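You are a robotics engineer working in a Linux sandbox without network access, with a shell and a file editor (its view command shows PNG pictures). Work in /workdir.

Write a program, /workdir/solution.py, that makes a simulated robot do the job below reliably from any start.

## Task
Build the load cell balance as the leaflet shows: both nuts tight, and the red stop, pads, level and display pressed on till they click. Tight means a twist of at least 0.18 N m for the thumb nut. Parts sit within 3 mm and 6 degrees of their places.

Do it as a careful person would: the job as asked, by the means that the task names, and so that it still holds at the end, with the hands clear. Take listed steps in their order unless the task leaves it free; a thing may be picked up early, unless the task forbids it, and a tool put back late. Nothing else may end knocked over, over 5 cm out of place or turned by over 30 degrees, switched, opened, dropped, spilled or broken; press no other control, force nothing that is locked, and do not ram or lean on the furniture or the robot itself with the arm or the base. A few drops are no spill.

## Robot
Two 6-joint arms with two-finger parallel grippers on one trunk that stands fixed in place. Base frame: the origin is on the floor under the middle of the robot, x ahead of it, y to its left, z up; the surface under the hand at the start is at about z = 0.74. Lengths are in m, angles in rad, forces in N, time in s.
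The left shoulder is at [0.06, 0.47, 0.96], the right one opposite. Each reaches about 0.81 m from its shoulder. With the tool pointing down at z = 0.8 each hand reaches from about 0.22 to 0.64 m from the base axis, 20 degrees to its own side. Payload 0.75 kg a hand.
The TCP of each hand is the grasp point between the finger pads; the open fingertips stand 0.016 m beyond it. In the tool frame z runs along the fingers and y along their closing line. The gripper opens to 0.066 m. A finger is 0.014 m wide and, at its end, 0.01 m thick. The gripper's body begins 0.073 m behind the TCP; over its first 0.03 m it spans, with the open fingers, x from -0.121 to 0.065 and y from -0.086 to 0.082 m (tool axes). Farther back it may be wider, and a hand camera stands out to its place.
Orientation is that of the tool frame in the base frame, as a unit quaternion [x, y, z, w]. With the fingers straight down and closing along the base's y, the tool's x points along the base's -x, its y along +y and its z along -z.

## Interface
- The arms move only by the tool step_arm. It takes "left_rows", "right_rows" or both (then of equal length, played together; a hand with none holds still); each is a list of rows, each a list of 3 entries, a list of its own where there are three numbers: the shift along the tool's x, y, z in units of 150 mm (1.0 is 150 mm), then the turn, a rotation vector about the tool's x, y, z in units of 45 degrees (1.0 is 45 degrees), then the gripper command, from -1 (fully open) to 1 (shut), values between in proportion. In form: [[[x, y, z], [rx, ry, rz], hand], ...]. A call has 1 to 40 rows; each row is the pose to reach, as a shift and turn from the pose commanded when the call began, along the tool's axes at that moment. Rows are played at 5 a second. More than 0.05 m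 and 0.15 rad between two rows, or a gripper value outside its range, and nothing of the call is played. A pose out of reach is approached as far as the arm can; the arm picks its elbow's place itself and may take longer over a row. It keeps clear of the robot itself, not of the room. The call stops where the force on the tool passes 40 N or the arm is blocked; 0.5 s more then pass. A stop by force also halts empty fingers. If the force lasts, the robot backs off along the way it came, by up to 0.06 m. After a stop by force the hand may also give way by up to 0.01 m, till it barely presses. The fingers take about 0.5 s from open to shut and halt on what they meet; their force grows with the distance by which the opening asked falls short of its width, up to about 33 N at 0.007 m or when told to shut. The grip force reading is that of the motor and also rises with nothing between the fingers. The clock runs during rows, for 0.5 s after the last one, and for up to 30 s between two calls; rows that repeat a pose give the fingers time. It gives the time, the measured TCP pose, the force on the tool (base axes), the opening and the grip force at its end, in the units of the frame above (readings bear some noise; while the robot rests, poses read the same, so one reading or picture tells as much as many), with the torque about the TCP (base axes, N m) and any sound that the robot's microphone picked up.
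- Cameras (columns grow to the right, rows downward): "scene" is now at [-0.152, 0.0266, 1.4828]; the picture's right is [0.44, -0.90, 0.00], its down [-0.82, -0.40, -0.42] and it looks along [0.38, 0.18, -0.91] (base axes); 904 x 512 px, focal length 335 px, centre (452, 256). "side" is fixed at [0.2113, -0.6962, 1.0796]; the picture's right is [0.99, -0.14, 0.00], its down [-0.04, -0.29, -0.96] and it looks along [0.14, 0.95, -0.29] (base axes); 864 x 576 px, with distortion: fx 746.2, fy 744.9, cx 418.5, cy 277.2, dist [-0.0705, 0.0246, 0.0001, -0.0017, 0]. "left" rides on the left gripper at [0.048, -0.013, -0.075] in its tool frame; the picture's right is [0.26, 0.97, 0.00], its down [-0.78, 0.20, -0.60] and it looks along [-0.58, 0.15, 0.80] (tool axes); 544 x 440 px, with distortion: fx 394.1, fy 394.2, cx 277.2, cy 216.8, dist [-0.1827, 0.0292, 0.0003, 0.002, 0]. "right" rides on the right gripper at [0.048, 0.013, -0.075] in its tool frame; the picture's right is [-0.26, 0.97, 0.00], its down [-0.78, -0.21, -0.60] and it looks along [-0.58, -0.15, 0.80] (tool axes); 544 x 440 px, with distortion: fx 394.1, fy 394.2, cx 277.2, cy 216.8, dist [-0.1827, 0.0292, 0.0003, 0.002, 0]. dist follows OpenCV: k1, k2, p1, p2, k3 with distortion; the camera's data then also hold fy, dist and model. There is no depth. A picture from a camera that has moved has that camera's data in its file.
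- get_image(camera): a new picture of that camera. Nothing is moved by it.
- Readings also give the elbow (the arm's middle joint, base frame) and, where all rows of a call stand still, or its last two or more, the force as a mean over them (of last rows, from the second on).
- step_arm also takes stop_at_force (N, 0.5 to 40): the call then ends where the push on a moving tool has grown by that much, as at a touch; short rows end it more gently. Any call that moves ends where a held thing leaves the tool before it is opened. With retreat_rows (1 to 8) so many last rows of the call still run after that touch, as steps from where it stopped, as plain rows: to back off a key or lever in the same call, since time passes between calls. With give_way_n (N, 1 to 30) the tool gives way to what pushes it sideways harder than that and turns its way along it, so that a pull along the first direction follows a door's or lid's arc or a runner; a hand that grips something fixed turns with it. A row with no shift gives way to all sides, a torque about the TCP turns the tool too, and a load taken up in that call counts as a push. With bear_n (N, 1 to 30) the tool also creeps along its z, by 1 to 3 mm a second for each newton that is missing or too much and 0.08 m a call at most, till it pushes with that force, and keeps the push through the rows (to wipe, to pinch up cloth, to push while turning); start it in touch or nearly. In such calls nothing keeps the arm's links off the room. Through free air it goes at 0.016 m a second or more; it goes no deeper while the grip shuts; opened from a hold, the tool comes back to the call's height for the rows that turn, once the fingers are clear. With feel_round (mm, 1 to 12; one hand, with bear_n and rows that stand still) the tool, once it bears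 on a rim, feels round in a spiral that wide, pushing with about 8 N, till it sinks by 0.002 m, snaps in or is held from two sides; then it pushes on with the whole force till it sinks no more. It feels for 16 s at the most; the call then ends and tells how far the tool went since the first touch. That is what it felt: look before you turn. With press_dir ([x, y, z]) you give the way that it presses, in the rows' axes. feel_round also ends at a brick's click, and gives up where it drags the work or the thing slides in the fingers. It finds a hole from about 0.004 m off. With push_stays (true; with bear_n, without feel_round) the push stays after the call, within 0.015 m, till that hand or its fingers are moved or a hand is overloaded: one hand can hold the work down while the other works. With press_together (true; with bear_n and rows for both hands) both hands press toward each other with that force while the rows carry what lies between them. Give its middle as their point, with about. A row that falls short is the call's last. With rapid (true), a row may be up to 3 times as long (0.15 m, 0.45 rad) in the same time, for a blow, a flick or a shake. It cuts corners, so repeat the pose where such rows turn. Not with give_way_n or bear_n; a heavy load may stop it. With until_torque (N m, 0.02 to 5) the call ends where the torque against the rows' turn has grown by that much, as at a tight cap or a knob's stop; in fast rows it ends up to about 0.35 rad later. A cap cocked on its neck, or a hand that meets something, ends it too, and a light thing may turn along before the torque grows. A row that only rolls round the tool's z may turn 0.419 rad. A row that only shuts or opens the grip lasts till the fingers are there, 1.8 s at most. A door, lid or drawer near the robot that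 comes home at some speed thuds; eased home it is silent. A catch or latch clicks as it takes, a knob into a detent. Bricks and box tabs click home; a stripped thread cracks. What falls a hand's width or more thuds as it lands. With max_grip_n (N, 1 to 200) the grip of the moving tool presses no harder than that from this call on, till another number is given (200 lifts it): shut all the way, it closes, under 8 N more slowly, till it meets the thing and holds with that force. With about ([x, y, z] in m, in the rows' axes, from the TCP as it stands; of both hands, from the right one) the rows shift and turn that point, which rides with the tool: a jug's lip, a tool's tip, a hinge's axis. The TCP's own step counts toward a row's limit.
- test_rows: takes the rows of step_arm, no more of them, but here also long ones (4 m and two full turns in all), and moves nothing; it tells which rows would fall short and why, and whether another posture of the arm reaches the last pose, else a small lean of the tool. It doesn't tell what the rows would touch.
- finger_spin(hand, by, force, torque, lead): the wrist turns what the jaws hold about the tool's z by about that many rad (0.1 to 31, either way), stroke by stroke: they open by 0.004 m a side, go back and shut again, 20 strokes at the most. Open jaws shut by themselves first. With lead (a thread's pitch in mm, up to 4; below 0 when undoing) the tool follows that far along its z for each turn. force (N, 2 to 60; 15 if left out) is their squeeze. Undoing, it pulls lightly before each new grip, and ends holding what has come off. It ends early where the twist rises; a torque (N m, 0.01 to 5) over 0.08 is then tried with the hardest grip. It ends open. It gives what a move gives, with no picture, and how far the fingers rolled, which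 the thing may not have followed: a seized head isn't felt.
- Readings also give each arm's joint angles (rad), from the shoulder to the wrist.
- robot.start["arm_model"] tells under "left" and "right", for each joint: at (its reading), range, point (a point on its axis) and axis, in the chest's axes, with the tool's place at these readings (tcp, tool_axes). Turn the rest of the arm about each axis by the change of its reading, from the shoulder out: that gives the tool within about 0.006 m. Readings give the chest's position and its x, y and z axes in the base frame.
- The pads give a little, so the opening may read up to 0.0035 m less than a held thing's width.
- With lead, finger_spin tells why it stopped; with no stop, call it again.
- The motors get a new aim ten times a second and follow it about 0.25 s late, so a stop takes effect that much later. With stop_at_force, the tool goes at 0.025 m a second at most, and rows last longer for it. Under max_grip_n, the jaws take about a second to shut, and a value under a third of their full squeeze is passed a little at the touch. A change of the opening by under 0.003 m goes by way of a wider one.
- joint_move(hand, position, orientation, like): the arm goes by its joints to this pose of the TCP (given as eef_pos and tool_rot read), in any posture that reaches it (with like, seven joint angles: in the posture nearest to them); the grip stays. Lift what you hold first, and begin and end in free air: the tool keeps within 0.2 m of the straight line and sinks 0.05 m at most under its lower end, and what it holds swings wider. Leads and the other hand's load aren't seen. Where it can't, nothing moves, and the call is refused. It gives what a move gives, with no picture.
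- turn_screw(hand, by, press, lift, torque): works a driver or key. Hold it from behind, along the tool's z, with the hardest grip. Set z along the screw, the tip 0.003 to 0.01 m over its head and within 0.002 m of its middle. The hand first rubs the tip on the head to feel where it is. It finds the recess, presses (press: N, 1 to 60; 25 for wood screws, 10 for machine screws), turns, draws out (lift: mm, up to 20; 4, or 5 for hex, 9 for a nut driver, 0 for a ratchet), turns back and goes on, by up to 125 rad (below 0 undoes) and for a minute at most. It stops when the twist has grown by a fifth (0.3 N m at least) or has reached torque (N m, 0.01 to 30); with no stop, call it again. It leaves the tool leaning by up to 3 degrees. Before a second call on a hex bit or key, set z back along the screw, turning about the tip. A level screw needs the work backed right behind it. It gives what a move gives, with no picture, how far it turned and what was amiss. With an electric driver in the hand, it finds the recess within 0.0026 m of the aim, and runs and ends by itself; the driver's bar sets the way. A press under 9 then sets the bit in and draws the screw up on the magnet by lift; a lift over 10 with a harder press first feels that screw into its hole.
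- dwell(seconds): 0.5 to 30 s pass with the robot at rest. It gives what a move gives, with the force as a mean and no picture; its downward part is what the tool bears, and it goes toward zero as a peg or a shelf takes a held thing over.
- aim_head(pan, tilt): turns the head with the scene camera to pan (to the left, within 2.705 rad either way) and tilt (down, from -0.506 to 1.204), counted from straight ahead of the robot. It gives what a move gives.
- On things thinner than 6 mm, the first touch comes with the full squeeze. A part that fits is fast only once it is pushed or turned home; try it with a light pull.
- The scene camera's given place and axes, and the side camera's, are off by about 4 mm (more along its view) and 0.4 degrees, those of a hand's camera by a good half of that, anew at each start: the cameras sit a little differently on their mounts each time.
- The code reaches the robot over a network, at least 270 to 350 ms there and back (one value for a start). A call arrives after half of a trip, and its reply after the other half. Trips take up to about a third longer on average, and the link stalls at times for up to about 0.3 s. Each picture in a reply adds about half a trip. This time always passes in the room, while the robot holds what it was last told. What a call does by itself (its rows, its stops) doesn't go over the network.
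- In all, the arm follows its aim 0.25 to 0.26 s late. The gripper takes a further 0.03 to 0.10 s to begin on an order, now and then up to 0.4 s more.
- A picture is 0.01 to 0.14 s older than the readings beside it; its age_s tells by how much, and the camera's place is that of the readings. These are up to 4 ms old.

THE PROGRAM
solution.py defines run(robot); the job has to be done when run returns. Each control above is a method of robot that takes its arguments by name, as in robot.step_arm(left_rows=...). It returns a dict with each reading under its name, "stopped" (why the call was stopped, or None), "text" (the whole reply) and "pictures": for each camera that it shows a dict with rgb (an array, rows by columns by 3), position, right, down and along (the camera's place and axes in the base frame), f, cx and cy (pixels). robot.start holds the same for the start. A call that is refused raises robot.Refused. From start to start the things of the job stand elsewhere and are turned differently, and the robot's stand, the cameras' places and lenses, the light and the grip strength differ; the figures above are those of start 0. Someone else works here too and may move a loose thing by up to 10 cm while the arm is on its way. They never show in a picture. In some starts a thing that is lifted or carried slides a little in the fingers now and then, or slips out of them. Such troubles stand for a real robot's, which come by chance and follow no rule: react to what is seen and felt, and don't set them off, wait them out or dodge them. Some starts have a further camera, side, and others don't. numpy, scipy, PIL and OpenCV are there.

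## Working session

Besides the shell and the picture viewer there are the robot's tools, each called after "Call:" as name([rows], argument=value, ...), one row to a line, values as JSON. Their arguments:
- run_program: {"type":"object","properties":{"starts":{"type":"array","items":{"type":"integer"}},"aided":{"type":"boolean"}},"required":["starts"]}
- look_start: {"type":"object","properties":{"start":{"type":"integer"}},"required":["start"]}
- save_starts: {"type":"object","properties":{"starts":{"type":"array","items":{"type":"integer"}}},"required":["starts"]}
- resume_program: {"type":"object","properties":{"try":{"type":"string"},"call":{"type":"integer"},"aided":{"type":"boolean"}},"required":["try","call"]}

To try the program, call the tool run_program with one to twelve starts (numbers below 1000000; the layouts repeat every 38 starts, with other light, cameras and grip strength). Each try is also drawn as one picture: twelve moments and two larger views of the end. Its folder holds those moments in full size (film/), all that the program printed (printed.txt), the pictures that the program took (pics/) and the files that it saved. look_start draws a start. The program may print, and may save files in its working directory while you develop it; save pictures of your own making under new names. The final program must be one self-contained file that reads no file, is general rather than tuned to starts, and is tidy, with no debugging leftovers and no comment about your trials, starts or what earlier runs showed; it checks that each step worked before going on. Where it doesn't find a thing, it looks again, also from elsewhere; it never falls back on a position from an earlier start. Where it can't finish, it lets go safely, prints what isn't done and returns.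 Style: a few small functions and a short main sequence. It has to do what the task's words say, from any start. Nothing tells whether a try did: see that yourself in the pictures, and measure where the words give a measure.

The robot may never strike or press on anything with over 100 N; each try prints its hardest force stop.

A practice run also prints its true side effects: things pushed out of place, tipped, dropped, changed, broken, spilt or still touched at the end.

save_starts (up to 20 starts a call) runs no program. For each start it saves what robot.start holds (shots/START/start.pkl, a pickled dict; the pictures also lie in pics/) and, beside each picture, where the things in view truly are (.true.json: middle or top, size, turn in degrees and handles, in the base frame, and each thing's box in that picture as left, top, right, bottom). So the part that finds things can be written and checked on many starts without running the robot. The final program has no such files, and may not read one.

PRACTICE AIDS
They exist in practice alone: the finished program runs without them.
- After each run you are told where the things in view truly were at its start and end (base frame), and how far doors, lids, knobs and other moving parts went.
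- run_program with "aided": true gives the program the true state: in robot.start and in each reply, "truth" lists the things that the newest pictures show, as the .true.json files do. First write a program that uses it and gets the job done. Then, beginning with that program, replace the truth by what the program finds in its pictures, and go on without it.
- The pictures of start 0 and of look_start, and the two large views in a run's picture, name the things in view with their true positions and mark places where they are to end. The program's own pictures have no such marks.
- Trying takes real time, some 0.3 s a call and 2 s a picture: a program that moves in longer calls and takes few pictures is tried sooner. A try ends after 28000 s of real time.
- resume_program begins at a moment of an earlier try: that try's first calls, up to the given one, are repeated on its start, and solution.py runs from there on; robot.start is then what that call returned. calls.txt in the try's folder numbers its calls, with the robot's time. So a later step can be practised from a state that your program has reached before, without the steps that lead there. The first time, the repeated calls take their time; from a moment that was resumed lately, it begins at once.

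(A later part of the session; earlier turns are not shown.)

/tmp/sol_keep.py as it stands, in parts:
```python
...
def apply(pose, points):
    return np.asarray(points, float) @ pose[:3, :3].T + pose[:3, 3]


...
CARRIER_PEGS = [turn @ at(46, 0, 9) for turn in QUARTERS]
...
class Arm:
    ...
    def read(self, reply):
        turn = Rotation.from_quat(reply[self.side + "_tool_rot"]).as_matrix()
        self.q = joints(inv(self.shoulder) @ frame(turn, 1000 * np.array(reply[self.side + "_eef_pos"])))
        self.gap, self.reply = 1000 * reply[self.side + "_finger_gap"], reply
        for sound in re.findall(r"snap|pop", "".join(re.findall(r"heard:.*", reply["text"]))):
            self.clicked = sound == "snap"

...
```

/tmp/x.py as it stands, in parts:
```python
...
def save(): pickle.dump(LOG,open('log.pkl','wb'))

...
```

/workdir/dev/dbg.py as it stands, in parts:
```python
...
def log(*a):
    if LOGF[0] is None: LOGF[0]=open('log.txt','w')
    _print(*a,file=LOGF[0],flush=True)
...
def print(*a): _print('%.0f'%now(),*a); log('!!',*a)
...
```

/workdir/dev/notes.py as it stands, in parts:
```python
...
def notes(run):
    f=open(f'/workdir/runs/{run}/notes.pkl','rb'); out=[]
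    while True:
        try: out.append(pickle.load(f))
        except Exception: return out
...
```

```bash
cd /workdir; cat /tmp/p3.txt | grep -c . ; grep -c FAIL /tmp/p3.txt; for d in runs/028_*; do echo "== $d"; grep -E "pan off|pushed" $d/log.txt | cut -c1-110; done; awk '/kept display/{f=1} f' runs/028_start88/log.txt | cut -c1-120; grep "found pan" runs/028_start88/log.txt | head -1
```

```text
13
0
== runs/028_start78
  pan off [-0.21 -2.77] 1.91 0.93 (436.0 55.0 837.0 -48.0) (437.0 58.0 808.0 -90.0)
  pushed right 0.04 [-1.26 -1.31 -1.07] 4.9
  pan off [ 0.48 -0.29] -0.18 1.27 (437.0 58.0 835.0 -48.0) (437.0 58.0 808.0 -90.0)
== runs/028_start80
  pan off [0.65 7.44] 1.6 4.49 (437.0 -35.0 837.0 -53.0) (437.0 -42.0 808.0 -90.0)
  pushed right 0.0 [ 0.02  0.62 -0.06] 5.9
  pan off [1.06 0.22] -0.77 1.61 (437.0 -42.0 835.0 -54.0) (437.0 -42.0 808.0 -90.0)
== runs/028_start81
  pan off [-0.44  2.08] -0.39 1.49 (437.0 10.0 835.0 -153.0) (437.0 8.0 808.0 -89.0)
  pushed right 0.0 [-0.23  0.77 -0.37] 4.6
  pan off [ 0.23 -0.03] -0.53 1.44 (437.0 7.0 835.0 -154.0) (437.0 8.0 808.0 -89.0)
== runs/028_start82
  pan off [ 2.77 10.16] 1.43 4.94 (438.0 -30.0 837.0 -131.0) (437.0 -41.0 808.0 91.0)
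  pushed right 0.0 [-0.27 -0.93 -0.46] 5.8
  pan off [-0.03 -0.74] -1.77 1.7 (436.0 -41.0 835.0 -130.0) (437.0 -41.0 808.0 91.0)
== runs/028_start83
  pan off [-0.22 -1.3 ] -0.78 1.42 (436.0 56.0 835.0 1.0) (437.0 58.0 808.0 90.0)
== runs/028_start85
  pan off [-1.49  2.26] -0.32 1.42 (434.0 60.0 835.0 -73.0) (436.0 58.0 808.0 -90.0)
  pushed right 0.26 [-0.42  0.   -0.16] 4.2
  pan off [ 0.15 -1.46] -0.44 1.31 (436.0 57.0 835.0 -72.0) (436.0 58.0 808.0 -90.0)
== runs/028_start87
  pan off [-1.73  7.12] 1.72 4.51 (434.0 65.0 837.0 146.0) (436.0 58.0 808.0 -90.0)
  pushed right 0.17 [-1.21 -0.43 -0.95] 5.7
  pan off [2.05 0.45] -0.69 1.47 (438.0 58.0 835.0 142.0) (436.0 58.0 808.0 -90.0)
  pushed right 0.09 [ 0.2  -0.89  0.82] 4.9
  pan off [-0.35 -0.07] -1.28 1.07 (435.0 58.0 835.0 143.0) (436.0 58.0 808.0 -90.0)
== runs/028_start88
== runs/028_start91
  pan off [-0.6  -1.43] -1.69 1.93 (435.0 -44.0 835.0 -48.0) (437.0 -42.0 808.0 90.0)
== runs/028_start92
  pan off [2.54 9.49] 1.26 4.8 (437.0 -37.0 837.0 48.0) (436.0 -45.0 808.0 -90.0)
  pushed right 0.0 [ 0.61  0.54 -0.25] 6.3
  pan off [ 0.87 -0.96] -0.67 2.05 (435.0 -47.0 835.0 48.0) (436.0 -45.0 808.0 -90.0)
== runs/028_start93
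  pan off [-1.44 -1.09] -0.87 1.31 (436.0 56.0 835.0 25.0) (438.0 57.0 808.0 -90.0)
  pushed right 0.0 [-0.42  0.18 -0.22] 5.6
  pan off [0.7  0.18] -0.9 1.22 (438.0 58.0 835.0 25.0) (438.0 57.0 808.0 -90.0)
== runs/028_start94
  pan off [-1.3 -0.9] -1.09 0.82 (435.0 105.0 835.0 41.0) (437.0 107.0 808.0 91.0)
kept display t=1325.2 cpu 105
  pan pan right 0 0 [ 561. -203.]
  [179] sight 0.98 156 [-10.3   2.4  -1.2] [-0. -0. -0.]
  pan pan right 0 0 [ 551. -201.]
  [180] sight 0.95 162 [-0.2 -0.1 -0.4] [-0. -1. -0.]
  [181] sight 0.68 50 [ 0.2 -0.2  0.1] [-1. -0. -0.]
!! pan: the pan is not where it seemed to be
  found pan 0.63 [ 465. -560.  740.] 0
  pan pan right 0 0 [ 465. -560.]
  [182] sight 0.26 49 [ 1.7 40.8 -1. ] [ 0.  1. -0.]
!! pan: the pan is not where it seemed to be
  found pan 0.6 [ 561. -203.  740.] 0
  pan pan right 0 0 [ 561. -203.]
  [183] sight 0.99 155 [-10.2   2.4  -1.2] [-0. -0. -0.]
  pan pan right 0 0 [ 551. -201.]
  [184] sight 0.94 161 [-0.  -0.  -0.4] [-0. -1. -0.]
  [185] sight 0.64 46 [0.  0.1 0.2] [-1. -0. -0.]
!! pan: the pan is not where it seemed to be
  found pan 0.5 [ 867. -203.  740.] 0
!! pan: no pan is to be seen within reach
  found pan 0.5 [ 867. -209.  740.] 0
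!! pan: no pan is to be seen within reach
  found pan 0.53 [ 867. -203.  740.] 0
!! pan: no pan is to be seen within reach
  found pan 0.49 [ 867. -212.  740.] 0
!! pan: no pan is to be seen within reach
kept pan t=1397.8 cpu 119
!! Not done: pan
  found pan 0.99 [ 561. -203.  740.] 0
```

```bash
cd /workdir; cat > dev/paderr.py <<'E'
from notes import *
import glob,os,re
np.set_printoptions(precision=2,suppress=True,linewidth=200)
R=[]
for run in sys.argv[1:]:
  for d in sorted(glob.glob('/workdir/runs/%s*'%run)):
    N=notes(os.path.basename(d)); L=open(d+'/log.txt').read().split('\n')
    line={int(m[1]):k for k,l in enumerate(L) if (m:=re.match(r'  \[(\d+)\]',l))}
    for i,n in enumerate(N[:-2]):
        if n['kind']=='pad' and n['tag'].startswith('held') and N[i+2]['tag']=='built' and N[i+2]['kind']=='carrier' and n['truth']:
            k=line[i+2]
            while not L[k].startswith(('  lined','!!')): k+=1
            rest=[]; k+=1
            while L[k].startswith(('  lower','    [\'heard','   stopped')): rest.append(L[k]); k+=1
            if not rest: continue
            ok=any('snap' in l for l in rest); first=np.array(re.findall(r'-?\d+\.?\d*',[l for l in rest if 'lower' in l][0]),float) if any('lower' in l for l in rest) else np.zeros(4)
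            b=N[i+2]; C=[t for t in n['truth'] if 'carrier' in t['name']]; P=[t for t in n['truth'] if 'pan pad' in t['name']]
            if not C or not P: continue
            car=b['fit'] if b['share']>0.5 else b['prior']
            c=apply(n['fit'],(0,0,9.5)); t=max(P,key=lambda t:t['centre'][2])
            pegs=[(car@p)[:3,3] for p in CARRIER_PEGS]; j=np.argmin([norm(p-c) for p in pegs]); peg=pegs[j]
            yaw=np.radians(C[0]['yaw']); tp=[np.array(C[0]['centre'])*1000+(46*np.cos(yaw+q*np.pi/2),46*np.sin(yaw+q*np.pi/2),1) for q in range(4)]
            tc=np.array(t['centre'])*1000; tp=min(tp,key=lambda p:norm(p-tc))
            tool=min(n['tools'],key=lambda T:norm(T[:3,3]-c)); left=tool is n['tools'][0]
            e=(c-peg)-(tc-tp)
            x=-tool[:2,0]/norm(tool[:2,0]); F=np.array([x,[-x[1],x[0]]])*np.array([[1],[1 if left else -1]])
            lean=np.degrees(np.arcsin(-tool[2,0])) ; tilt=F@n['fit'][:2,2]
            R.append((left,lean,*(F@e[:2]),e[2],*(F@first[1:3]),first[3],ok,t['tilt'],*np.degrees(tilt),int(d.split('start')[1]),i,*(F@(c-peg)[:2]),*(F@(tc-tp)[:2])))
R=np.array(R); np.save('/tmp/pad.npy',R)
for left in 1,0:
  for lo,hi in (-50,-22),(-22,-12),(-12,-3),(-3,3),(3,12),(12,22),(22,50):
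    r=R[(R[:,0]==left)&(R[:,1]>lo)&(R[:,1]<=hi)]
    if len(r): print('LR'[1-left],lo,hi,len(r),'ok %.2f'%r[:,8].mean(),'vision',r[:,2:5].mean(0),r[:,2:5].std(0),'land',r[:,5:8].mean(0),'true tilt %.1f'%r[:,9].mean(),r[:,10:12].mean(0))
E
dev/py dev/paderr.py 025 028
```

```text
L -12 -3 1 ok 1.00 vision [ 0.01 -0.14 -0.72] [0. 0. 0.] land [-0.02 -0.59  4.21] true tilt 1.0 [ 0.13 -0.43]
L -3 3 21 ok 1.00 vision [ 0.16  0.38 -0.81] [0.36 0.41 0.59] land [0.31 0.16 4.21] true tilt 0.4 [0.12 0.04]
L 3 12 28 ok 0.86 vision [ 0.34  0.11 -1.13] [0.52 0.46 0.47] land [ 0.42 -0.02  4.57] true tilt 0.6 [ 0.19 -0.04]
L 12 22 32 ok 0.50 vision [-0.11  0.28  0.09] [0.56 0.54 0.63] land [ 0.33 -0.03  5.34] true tilt 1.8 [-0.23  0.4 ]
L 22 50 70 ok 0.10 vision [-1.22 -0.29  0.66] [0.57 0.33 0.35] land [ 0.89 -0.06  6.8 ] true tilt 2.8 [0.09 0.02]
R -3 3 6 ok 1.00 vision [-0.18  0.13 -0.74] [0.11 0.59 0.39] land [0.34 0.4  5.07] true tilt 1.0 [ 0.37 -0.17]
R 3 12 6 ok 1.00 vision [-0.31  0.18 -0.95] [0.51 0.51 0.48] land [0.74 0.01 5.01] true tilt 0.8 [ 0.1  -0.08]
R 12 22 19 ok 0.47 vision [-0.25  0.02 -0.11] [0.61 0.57 0.54] land [0.6  0.38 5.65] true tilt 0.8 [ 0.18 -0.05]
R 22 50 13 ok 0.23 vision [-1.13 -0.17  0.58] [0.38 0.38 0.31] land [0.58 0.54 6.89] true tilt 0.5 [-0.2  -0.22]
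```

```bash
cd /workdir; seg(){ awk -v a="kept $2 " -v b="kept $3 " 'index($0,a){f=1} f; index($0,b){exit}' runs/028_start$1/log.txt | grep -v "plate True" | cut -c1-100; }; seg 91 "pad 3" "pad 4" | grep -vE "found|sight|built" | head -90
```

```text
kept pad 3 t=1267.5 cpu 103
  pad 4 pad left 30 0 [681. 256.]
  grip 12.7 14 [ 0.46 -0.67 -0.13]
  [157] held wide 1.00 21 [-1.5 -0.7  2.6] [ -2. -15.  -1.]
  [158] held 0.95 20 [ 0.  -0.   0.1] [-2. -1.  0.]
  [159] plate False 1.00 15 [0.2 0.1 0. ] [0. 0. 1.]
  lined [-0.1   0.57 -1.23] 0.71
  [161] held 0.95 20 [-0.2 -0.   0.2] [-2. -1.  0.]
  lined [-0.56 -0.12  0.39] 0.71
  lower 4.0 [ 0.72 -0.84  7.33] [-7.9, 8.8, 6.9] False
  lower 1.25 [ 0.65 -1.59  7.08] [1.8, -2.2, 10.8] False
  lower -1.5 [ 1.21 -1.89  6.49] [-1.7, 2.3, 12.9] False
  [164] held 1.00 21 [-0.1  0.   0.3] [ 1.  2. -0.]
  lined [0.05 0.05 0.32] 0.69
  lower 4.0 [-0.17 -0.38  4.89] [-9.3, 11.4, 2.4] False
  lower 1.25 [ 0.23 -0.9   4.53] [9.6, -11.9, -1.2] False
  lower -1.5 [-0.   -0.9   3.54] [-3.8, 4.2, 6.6] False
  lower -4.25 [ 0.09 -0.68  1.64] [-2.3, 1.1, 8.3] False
  lower -7.0 [ 0.15 -0.79  1.36] [-6.4, 6.5, 11.9] False
  lower -9.75 [ 0.35 -0.99  1.16] [-10.4, 10.8, 14.4] False
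  lower -12.5 [ 0.25 -1.09  1.06] [-10.7, 11.6, 15.3] False
  lower -15.25 [ 0.66 -1.39  0.86] [-11.7, 12.2, 18.5] False
  lower -18.0 [ 1.09 -1.7   0.29] [-11.1, 13.9, 20.1] False
  [167] held 0.95 21 [-0.8 -0.   0.3] [1. 2. 0.]
  lined [-1.54  0.27 -0.2 ] 0.7
  lower 4.0 [ 1.16 -1.06  7.34] [-1.0, 2.1, 2.6] False
  lower 1.25 [ 1.35 -1.63  6.52] [-8.4, 9.6, 4.0] False
  lower -1.5 [ 1.95 -1.82  6.42] [1.7, -2.1, 7.4] False
  [170] held 0.95 21 [-0.1  0.   0.2] [0. 3. 0.]
  [171] plate False 1.00 14 [-0.   0.3 -0.1] [0. 0. 0.]
  lined [-0.05  0.22 -0.33] 0.71
  lower 4.0 [ 0.28 -0.23  5.71] [-5.9, 8.4, 2.5] False
  lower 1.25 [ 0.98 -0.75  5.36] [6.6, -7.5, -3.8] False
  lower -1.5 [ 1.24 -0.54  3.47] [-1.2, 0.6, 7.0] False
  lower -4.25 [ 1.03 -0.22  1.78] [-0.6, 1.0, 7.5] False
  lower -7.0 [ 1.   -0.52  1.19] [-1.1, 2.1, 10.6] False
  lower -9.75 [ 1.2  -0.73  0.99] [-7.1, 7.5, 13.7] False
  lower -12.5 [ 1.39 -0.82  0.89] [-5.8, 6.6, 16.9] False
  lower -15.25 [ 1.29 -0.72  0.89] [-14.1, 17.2, 15.5] False
  lower -18.0 [ 1.48 -1.01  0.69] [-10.7, 12.9, 18.8] False
  [173] held 1.00 22 [-0.2  0.   0.1] [ 0.  3. -0.]
  [174] plate False 1.00 15 [-0.2  0.3 -0.1] [0. 0. 1.]
  lined [ 0.03  0.29 -0.53] 0.71
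  lower 4.0 [ 0.95 -0.99  6.97] [-6.7, 9.0, 2.6] False
  lower 1.25 [ 0.66 -1.55  6.47] [12.7, -17.4, -2.8] False
  lower -1.5 [ 0.65 -2.02  6.05] [-6.6, 5.0, 6.6] False
  [176] held 1.00 22 [-0.1  0.   0.1] [ 1.  3. -0.]
  [177] plate False 1.00 15 [-0.3  0.1 -0.1] [0. 0. 0.]
  lined [0.34 0.29 0.17] 0.72
  lower 4.0 [0.16 0.17 5.49] [-13.3, 17.4, 2.5] False
  lower 1.25 [ 0.96 -0.23  5.39] [-0.4, -2.8, 10.7] False
  lower -1.5 [ 0.96 -0.23  5.49] [-5.5, 8.7, 10.5] False
!! pad 4: the pad 4 does not go on
  pad 4 pad left 30 0 [684. 253.]
  grip 12.6 14 [-0.3 -0.7 -0.3]
  [181] held wide 1.00 23 [-0.9 -1.   1.8] [  9. -35.   0.]
  [182] held 1.00 23 [0.1 0.  0.1] [-1.  1.  0.]
  [183] plate False 1.00 15 [-0.4  0.2 -0.1] [0. 0. 0.]
  lined [-2.33 -0.23 -2.26] 0.66
  [185] held 1.00 23 [-0.1 -0.1  0.1] [-1.  1.  0.]
  lined [1.15 0.26 0.99] 0.67
  lower 4.0 [-0.1  -0.62  6.48] [-11.8, 14.5, 3.5] False
  lower 1.25 [ 0.66 -1.23  7.29] [11.1, -15.9, 1.2] False
  [188] held 1.00 23 [-0.1 -0.   0.1] [-1.  1. -0.]
  lined [0.09 0.53 0.77] 0.65
  lower 4.0 [ 1.57 -1.42  8.18] [-6.2, 8.6, 1.1] False
  lower 1.25 [ 2.02 -1.59  7.71] [13.0, -17.2, -1.4] False
  [191] held 1.00 23 [-0. -0.  0.] [-1.  0.  0.]
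  [192] plate False 1.00 15 [-0.1  0.3 -0.1] [0. 0. 0.]
  lined [-0.17 -0.42 -0.11] 0.65
  lower 4.0 [ 1.55 -1.38  7.9 ] [-10.2, 11.9, 1.9] False
  lower 1.25 [ 2.41 -1.58  7.75] [13.4, -16.2, -1.4] False
  [194] held 1.00 23 [-0.  0.  0.] [-1.  0. -0.]
  [195] plate False 1.00 15 [-0.1  0.2 -0.1] [0. 0. 0.]
  lined [-0.95 -0.06 -0.41] 0.64
  lower 4.0 [ 0.89 -1.39  7.7 ] [8.9, -10.9, -3.5] False
  lower 1.25 [ 1.53 -2.68  7.4 ] [4.0, -6.7, 9.2] False
  [197] held 1.00 23 [-0. -0.  0.] [-1.  1.  0.]
  lined [-0.77  0.23 -0.83] 0.68
  lower 4.0 [ 1.47 -0.81  7.8 ] [-6.1, 8.4, 3.5] False
  lower 1.25 [ 1.91 -1.49  7.63] [12.7, -16.9, -1.6] False
  [200] held 0.96 22 [0. 0. 0.] [-0.  1. -0.]
!! pad 4: the pad has slid in the fingers
  pad 4 pad left 25 0 [426. 133.]
  grip 13.0 14 [-1.2   0.81 -0.08]
  [205] held wide 0.96 22 [0.5 1.  3. ] [22. -4.  2.]
  [206] held 0.91 21 [ 0.3 -0.6 -0.5] [-3.  1. -0.]
  lined [ 0.55  0.2  -0.6 ] 0.62
  [209] held 0.91 21 [ 0.1 -0.1 -0.1] [-2. -0. -0.]
  lined [ 0.86 -0.53  1.51] 0.62
```

```bash
cd /workdir; ls; ls runs | tail -8; wc -l src/*.py; cat src/a_geom.py src/b_vision.py
```

```text
dev
pics
runs
shots
solution.py
src
start0
stats.py
028_start83
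028_start85
028_start87
028_start88
028_start91
028_start92
028_start93
028_start94
   68 src/a_geom.py
  133 src/b_vision.py
  194 src/c_parts.py
  208 src/d_arm.py
  157 src/e_plan.py
   74 src/f_move.py
  165 src/g_survey.py
  314 src/h_hand.py
  108 src/i_job.py
 1421 total
"""Builds the load cell balance.  Lengths are in mm; a pose is a 4 x 4 matrix."""
import itertools
import re
from collections import Counter
from dataclasses import dataclass, replace
from functools import cached_property, lru_cache

import cv2
import numpy as np
from numpy.linalg import inv, norm
from scipy.spatial.transform import Rotation

TABLE = 740.0


class Trouble(Exception):
    """A step did not work."""


class Blocked(Trouble):
    """A move was stopped by what the hand met."""


# ---------------------------------------------------------------- poses

def frame(rotation, place):
    pose = np.eye(4)
    pose[:3, :3], pose[:3, 3] = rotation, place
    return pose


def at(x=0, y=0, z=0):
    return frame(np.eye(3), (x, y, z))


def nudge(shift_and_turn):
    v = np.asarray(shift_and_turn, float)
    return frame(cv2.Rodrigues(v[3:])[0], v[:3])


def twist(pose):
    return np.concatenate([pose[:3, 3], Rotation.from_matrix(pose[:3, :3]).as_rotvec()])


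def rx(angle):
    return nudge([0, 0, 0, angle, 0, 0])


def ry(angle):
    return nudge([0, 0, 0, 0, angle, 0])


def rz(angle):
    return nudge([0, 0, 0, 0, 0, angle])


def apply(pose, points):
    return np.asarray(points, float) @ pose[:3, :3].T + pose[:3, 3]


def yaw_of(pose):
    return np.arctan2(pose[1, 0], pose[0, 0])


def between(a, b, share):
    """The pose a share of the way along the straight line from a to b."""
    return a @ nudge(share * twist(inv(a) @ b))


# ---------------------------------------------------------------- fitting outlines to pictures

def sample(image, uv):
    uv = np.asarray(uv, np.float32)
    return cv2.remap(image, uv[..., 0], uv[..., 1], cv2.INTER_LINEAR)


class View:
    """A picture with its camera; `free` marks the pixels that nothing known stands before."""

    def __init__(self, picture):
        self.image = cv2.GaussianBlur(picture["rgb"].astype(np.float32), (0, 0), 0.7)
        self.focal = np.array([picture["f"], picture.get("fy", picture["f"])])
        self.centre = np.array([picture["cx"], picture["cy"]])
        self.dist = np.array(picture.get("dist", np.zeros(5)), float)
        axes = Rotation.from_matrix(np.c_[picture["right"], picture["down"], picture["along"]])
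        self.pose = frame(axes.as_matrix(), 1000 * np.array(picture["position"]))
        self.free = np.pad(np.ones(np.array(self.image.shape[:2]) - 6, np.float32), 3)

    def pixels(self, seen):
        """Where points given in the camera's frame show in the picture."""
        x, y = np.moveaxis(seen[..., :2] / np.maximum(seen[..., 2:], 1), -1, 0)
        k1, k2, p1, p2, k3 = self.dist
        r = np.minimum(x * x + y * y, 2)
        gain = 1 + r * (k1 + r * (k2 + r * k3))
        bent = [x * gain + 2 * p1 * x * y + p2 * (r + 2 * x * x), y * gain + 2 * p2 * x * y + p1 * (r + 2 * y * y)]
        return np.stack(bent, -1) * self.focal + self.centre

    def project(self, points):
        return self.pixels(apply(inv(self.pose), points))

    def hide(self, points, rim=3):
        """Marks what the convex body with these corners covers."""
        points = np.asarray(points)
        uv = self.project((points[:, None] + points[None]).reshape(-1, 3) / 2)
        hull = cv2.convexHull(np.clip(uv, -3000, 3000).round().astype(np.int32))
        cv2.fillConvexPoly(self.free, hull, 0)
        cv2.polylines(self.free, [hull], True, 0, 2 * rim + 1)

    def outline(self, shape, seen):
        """The shape's edge points, their pixels, outward normals and colours, and which show."""
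        edges = shape(inv(seen)[:3, 3])
        points = apply(seen, edges[:, :3])
        uv = self.pixels(points)
        along, out = (self.pixels(points + 0.1 * edges[:, k:k + 3] @ seen[:3, :3].T) - uv for k in (3, 6))
        normal = along[:, ::-1] * (1, -1) / (norm(along, axis=1)[:, None] + 1e-9)
        normal *= np.where((normal * out).sum(1) < 0, -1, 1)[:, None]
        shows = (points[:, 2] > 20) & (sample(self.free, uv[None])[0] > 0.5)
        return edges[:, :3], uv, normal, edges[:, 9:], shows

    def edge_offsets(self, uv, normal, colours, reach):
        """How far along each normal the nearest strong edge lies, and how much it counts."""
        steps = np.arange(-reach - 2, reach + 2.1, 0.5)
        line = uv[:, None] + steps[None, :, None] * normal[:, None]
        rgb = sample(self.image, line)
        value, light = (rgb * colours[:, None, :3]).sum(2), rgb.mean(2)
        drop = value[:, :-4] - value[:, 4:]
        drop = np.where(colours[:, 3:] > 0, abs(drop), drop)
        contrast = drop / ((light[:, :-4] + light[:, 4:]) / 2 + 25) * (sample(self.free, line)[:, 2:-2] > 0.5)
        before, here, after = drop[:, :-2], drop[:, 1:-1], drop[:, 2:]
        contrast = contrast[:, 1:-1] * ((here >= before) & (here > after))
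        best = (np.minimum(contrast, 0.5) * np.exp(-0.5 * (steps[3:-3] / reach) ** 2)).argmax(1)
        offset = steps[3:-3] + 0.25 * (before - after) / np.minimum(before - 2 * here + after, -1e-6)
        each = np.arange(len(uv)), best
        return np.clip(offset[each], -reach - 2, reach + 2), np.clip((contrast[each] - 0.05) / 0.1, 0, 1)

    def refine(self, shape, seen, prior, trust, reaches):
        """Draws the shape onto the picture's edges, held near the prior pose by `trust`."""
        for reach in reaches:
            points, uv, normal, colours, shows = self.outline(shape, seen)
            if shows.sum() < 8:
                return Fit(self.pose @ seen, 0, len(uv), np.zeros((6, 6)))
            points, uv, normal = points[shows], uv[shows], normal[shows]
            offset, strength = self.edge_offsets(uv, normal, colours[shows], reach)
            steps = np.diag([1e-2] * 3 + [1e-5] * 3)
            slopes = np.array([((self.pixels(apply(seen @ nudge(s), points)) - uv) * normal).sum(1) / s.sum()
                               for s in steps])
            for k in range(1, 6):
                miss = offset + ((uv - self.pixels(apply(seen, points))) * normal).sum(1)
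                width = max(0.6, reach * 0.6 ** k)
                weighted = slopes * strength / (1 + (miss / width) ** 2) ** 2 / max(width, 1) ** 2
                pull = weighted @ miss - trust @ twist(inv(prior) @ seen)
                seen = seen @ nudge(np.linalg.solve(weighted @ slopes.T + trust, pull))
        hits = ((abs(miss) < 1.2) & (strength > 0.2)).sum()
        return Fit(self.pose @ seen, hits, len(miss) - hits, weighted @ slopes.T)

    def shifts(self, shape, seen, span, count=3):
        """The shifts within `span` pixels that lay the shape's outline best on edges."""
        _, uv, normal, colours, _ = self.outline(shape, seen)
        soft, edge = cv2.GaussianBlur(np.log(self.image + 20), (0, 0), 2.5), 2 * span
        slope = np.dstack([cv2.Sobel(soft, -1, 1, 0), cv2.Sobel(soft, -1, 0, 1)]) / 8 * self.free[..., None]
        slope = np.pad(slope, ((edge, edge), (edge, edge), (0, 0)))
        near = ((uv > -span) & (uv < np.array(self.free.shape[::-1]) + span - 1)).all(1)
        score = np.zeros((2 * span // 3 + 1,) * 2, np.float32)
        for (u, v), n, c in zip(uv[near].round().astype(int) + span, normal[near], colours[near]):
            drop = slope[v:v + edge + 1:3, u:u + edge + 1:3] @ -np.outer(n, c[:3]).ravel()
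            score += np.clip(abs(drop) / 2 if c[3] else drop, -0.02, 0.07)
        peaks = np.argwhere(score == cv2.dilate(score, np.ones((5, 5))))
        return sorted(3.0 * peaks[:, ::-1] - span, key=lambda s: -score[tuple(((s[::-1] + span) / 3).astype(int))])[:count]

    def fit(self, shape, pose, spread, span=0, turns=(0,), axes=None):
        """Finds the shape near a pose, known to within `spread` along and about its own or other axes."""
        link = np.eye(4) if axes is None else inv(axes) @ pose
        change = np.array([twist(link @ nudge(step) @ inv(link)) * 1e4 for step in np.eye(6) / 1e4]) / spread
        prior, trust = inv(self.pose) @ pose, change @ change.T
        if not span:
            return self.refine(shape, prior, prior, trust, (6, 4, 3, 2))
        fits = []
        for seen in (prior @ rz(turn) for turn in turns):
            steps = np.diag([1] * 3 + [1e-3] * 3)
            slopes = np.array([(self.pixels((seen @ nudge(s))[:3, 3]) - self.pixels(seen[:3, 3])) / s.sum() for s in steps])
            gain = inv(trust) @ slopes @ inv(slopes.T @ inv(trust) @ slopes + np.eye(2))
            fits += [self.refine(shape, seen @ nudge(gain @ shift), prior, trust, (12, 8, 5, 3, 2))
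                     for shift in self.shifts(shape, seen, span)]
        return max(fits, key=quality)


@dataclass
class Fit:
    pose: np.ndarray
    hits: int               # the outline's visible points that lie on an edge
    misses: int             # and those that do not
    sharpness: np.ndarray   # inverse covariance of the pose, by the picture alone

    @property
    def share(self):
        return self.hits / (self.hits + self.misses)


def quality(fit):
    return fit.share * fit.hits
```

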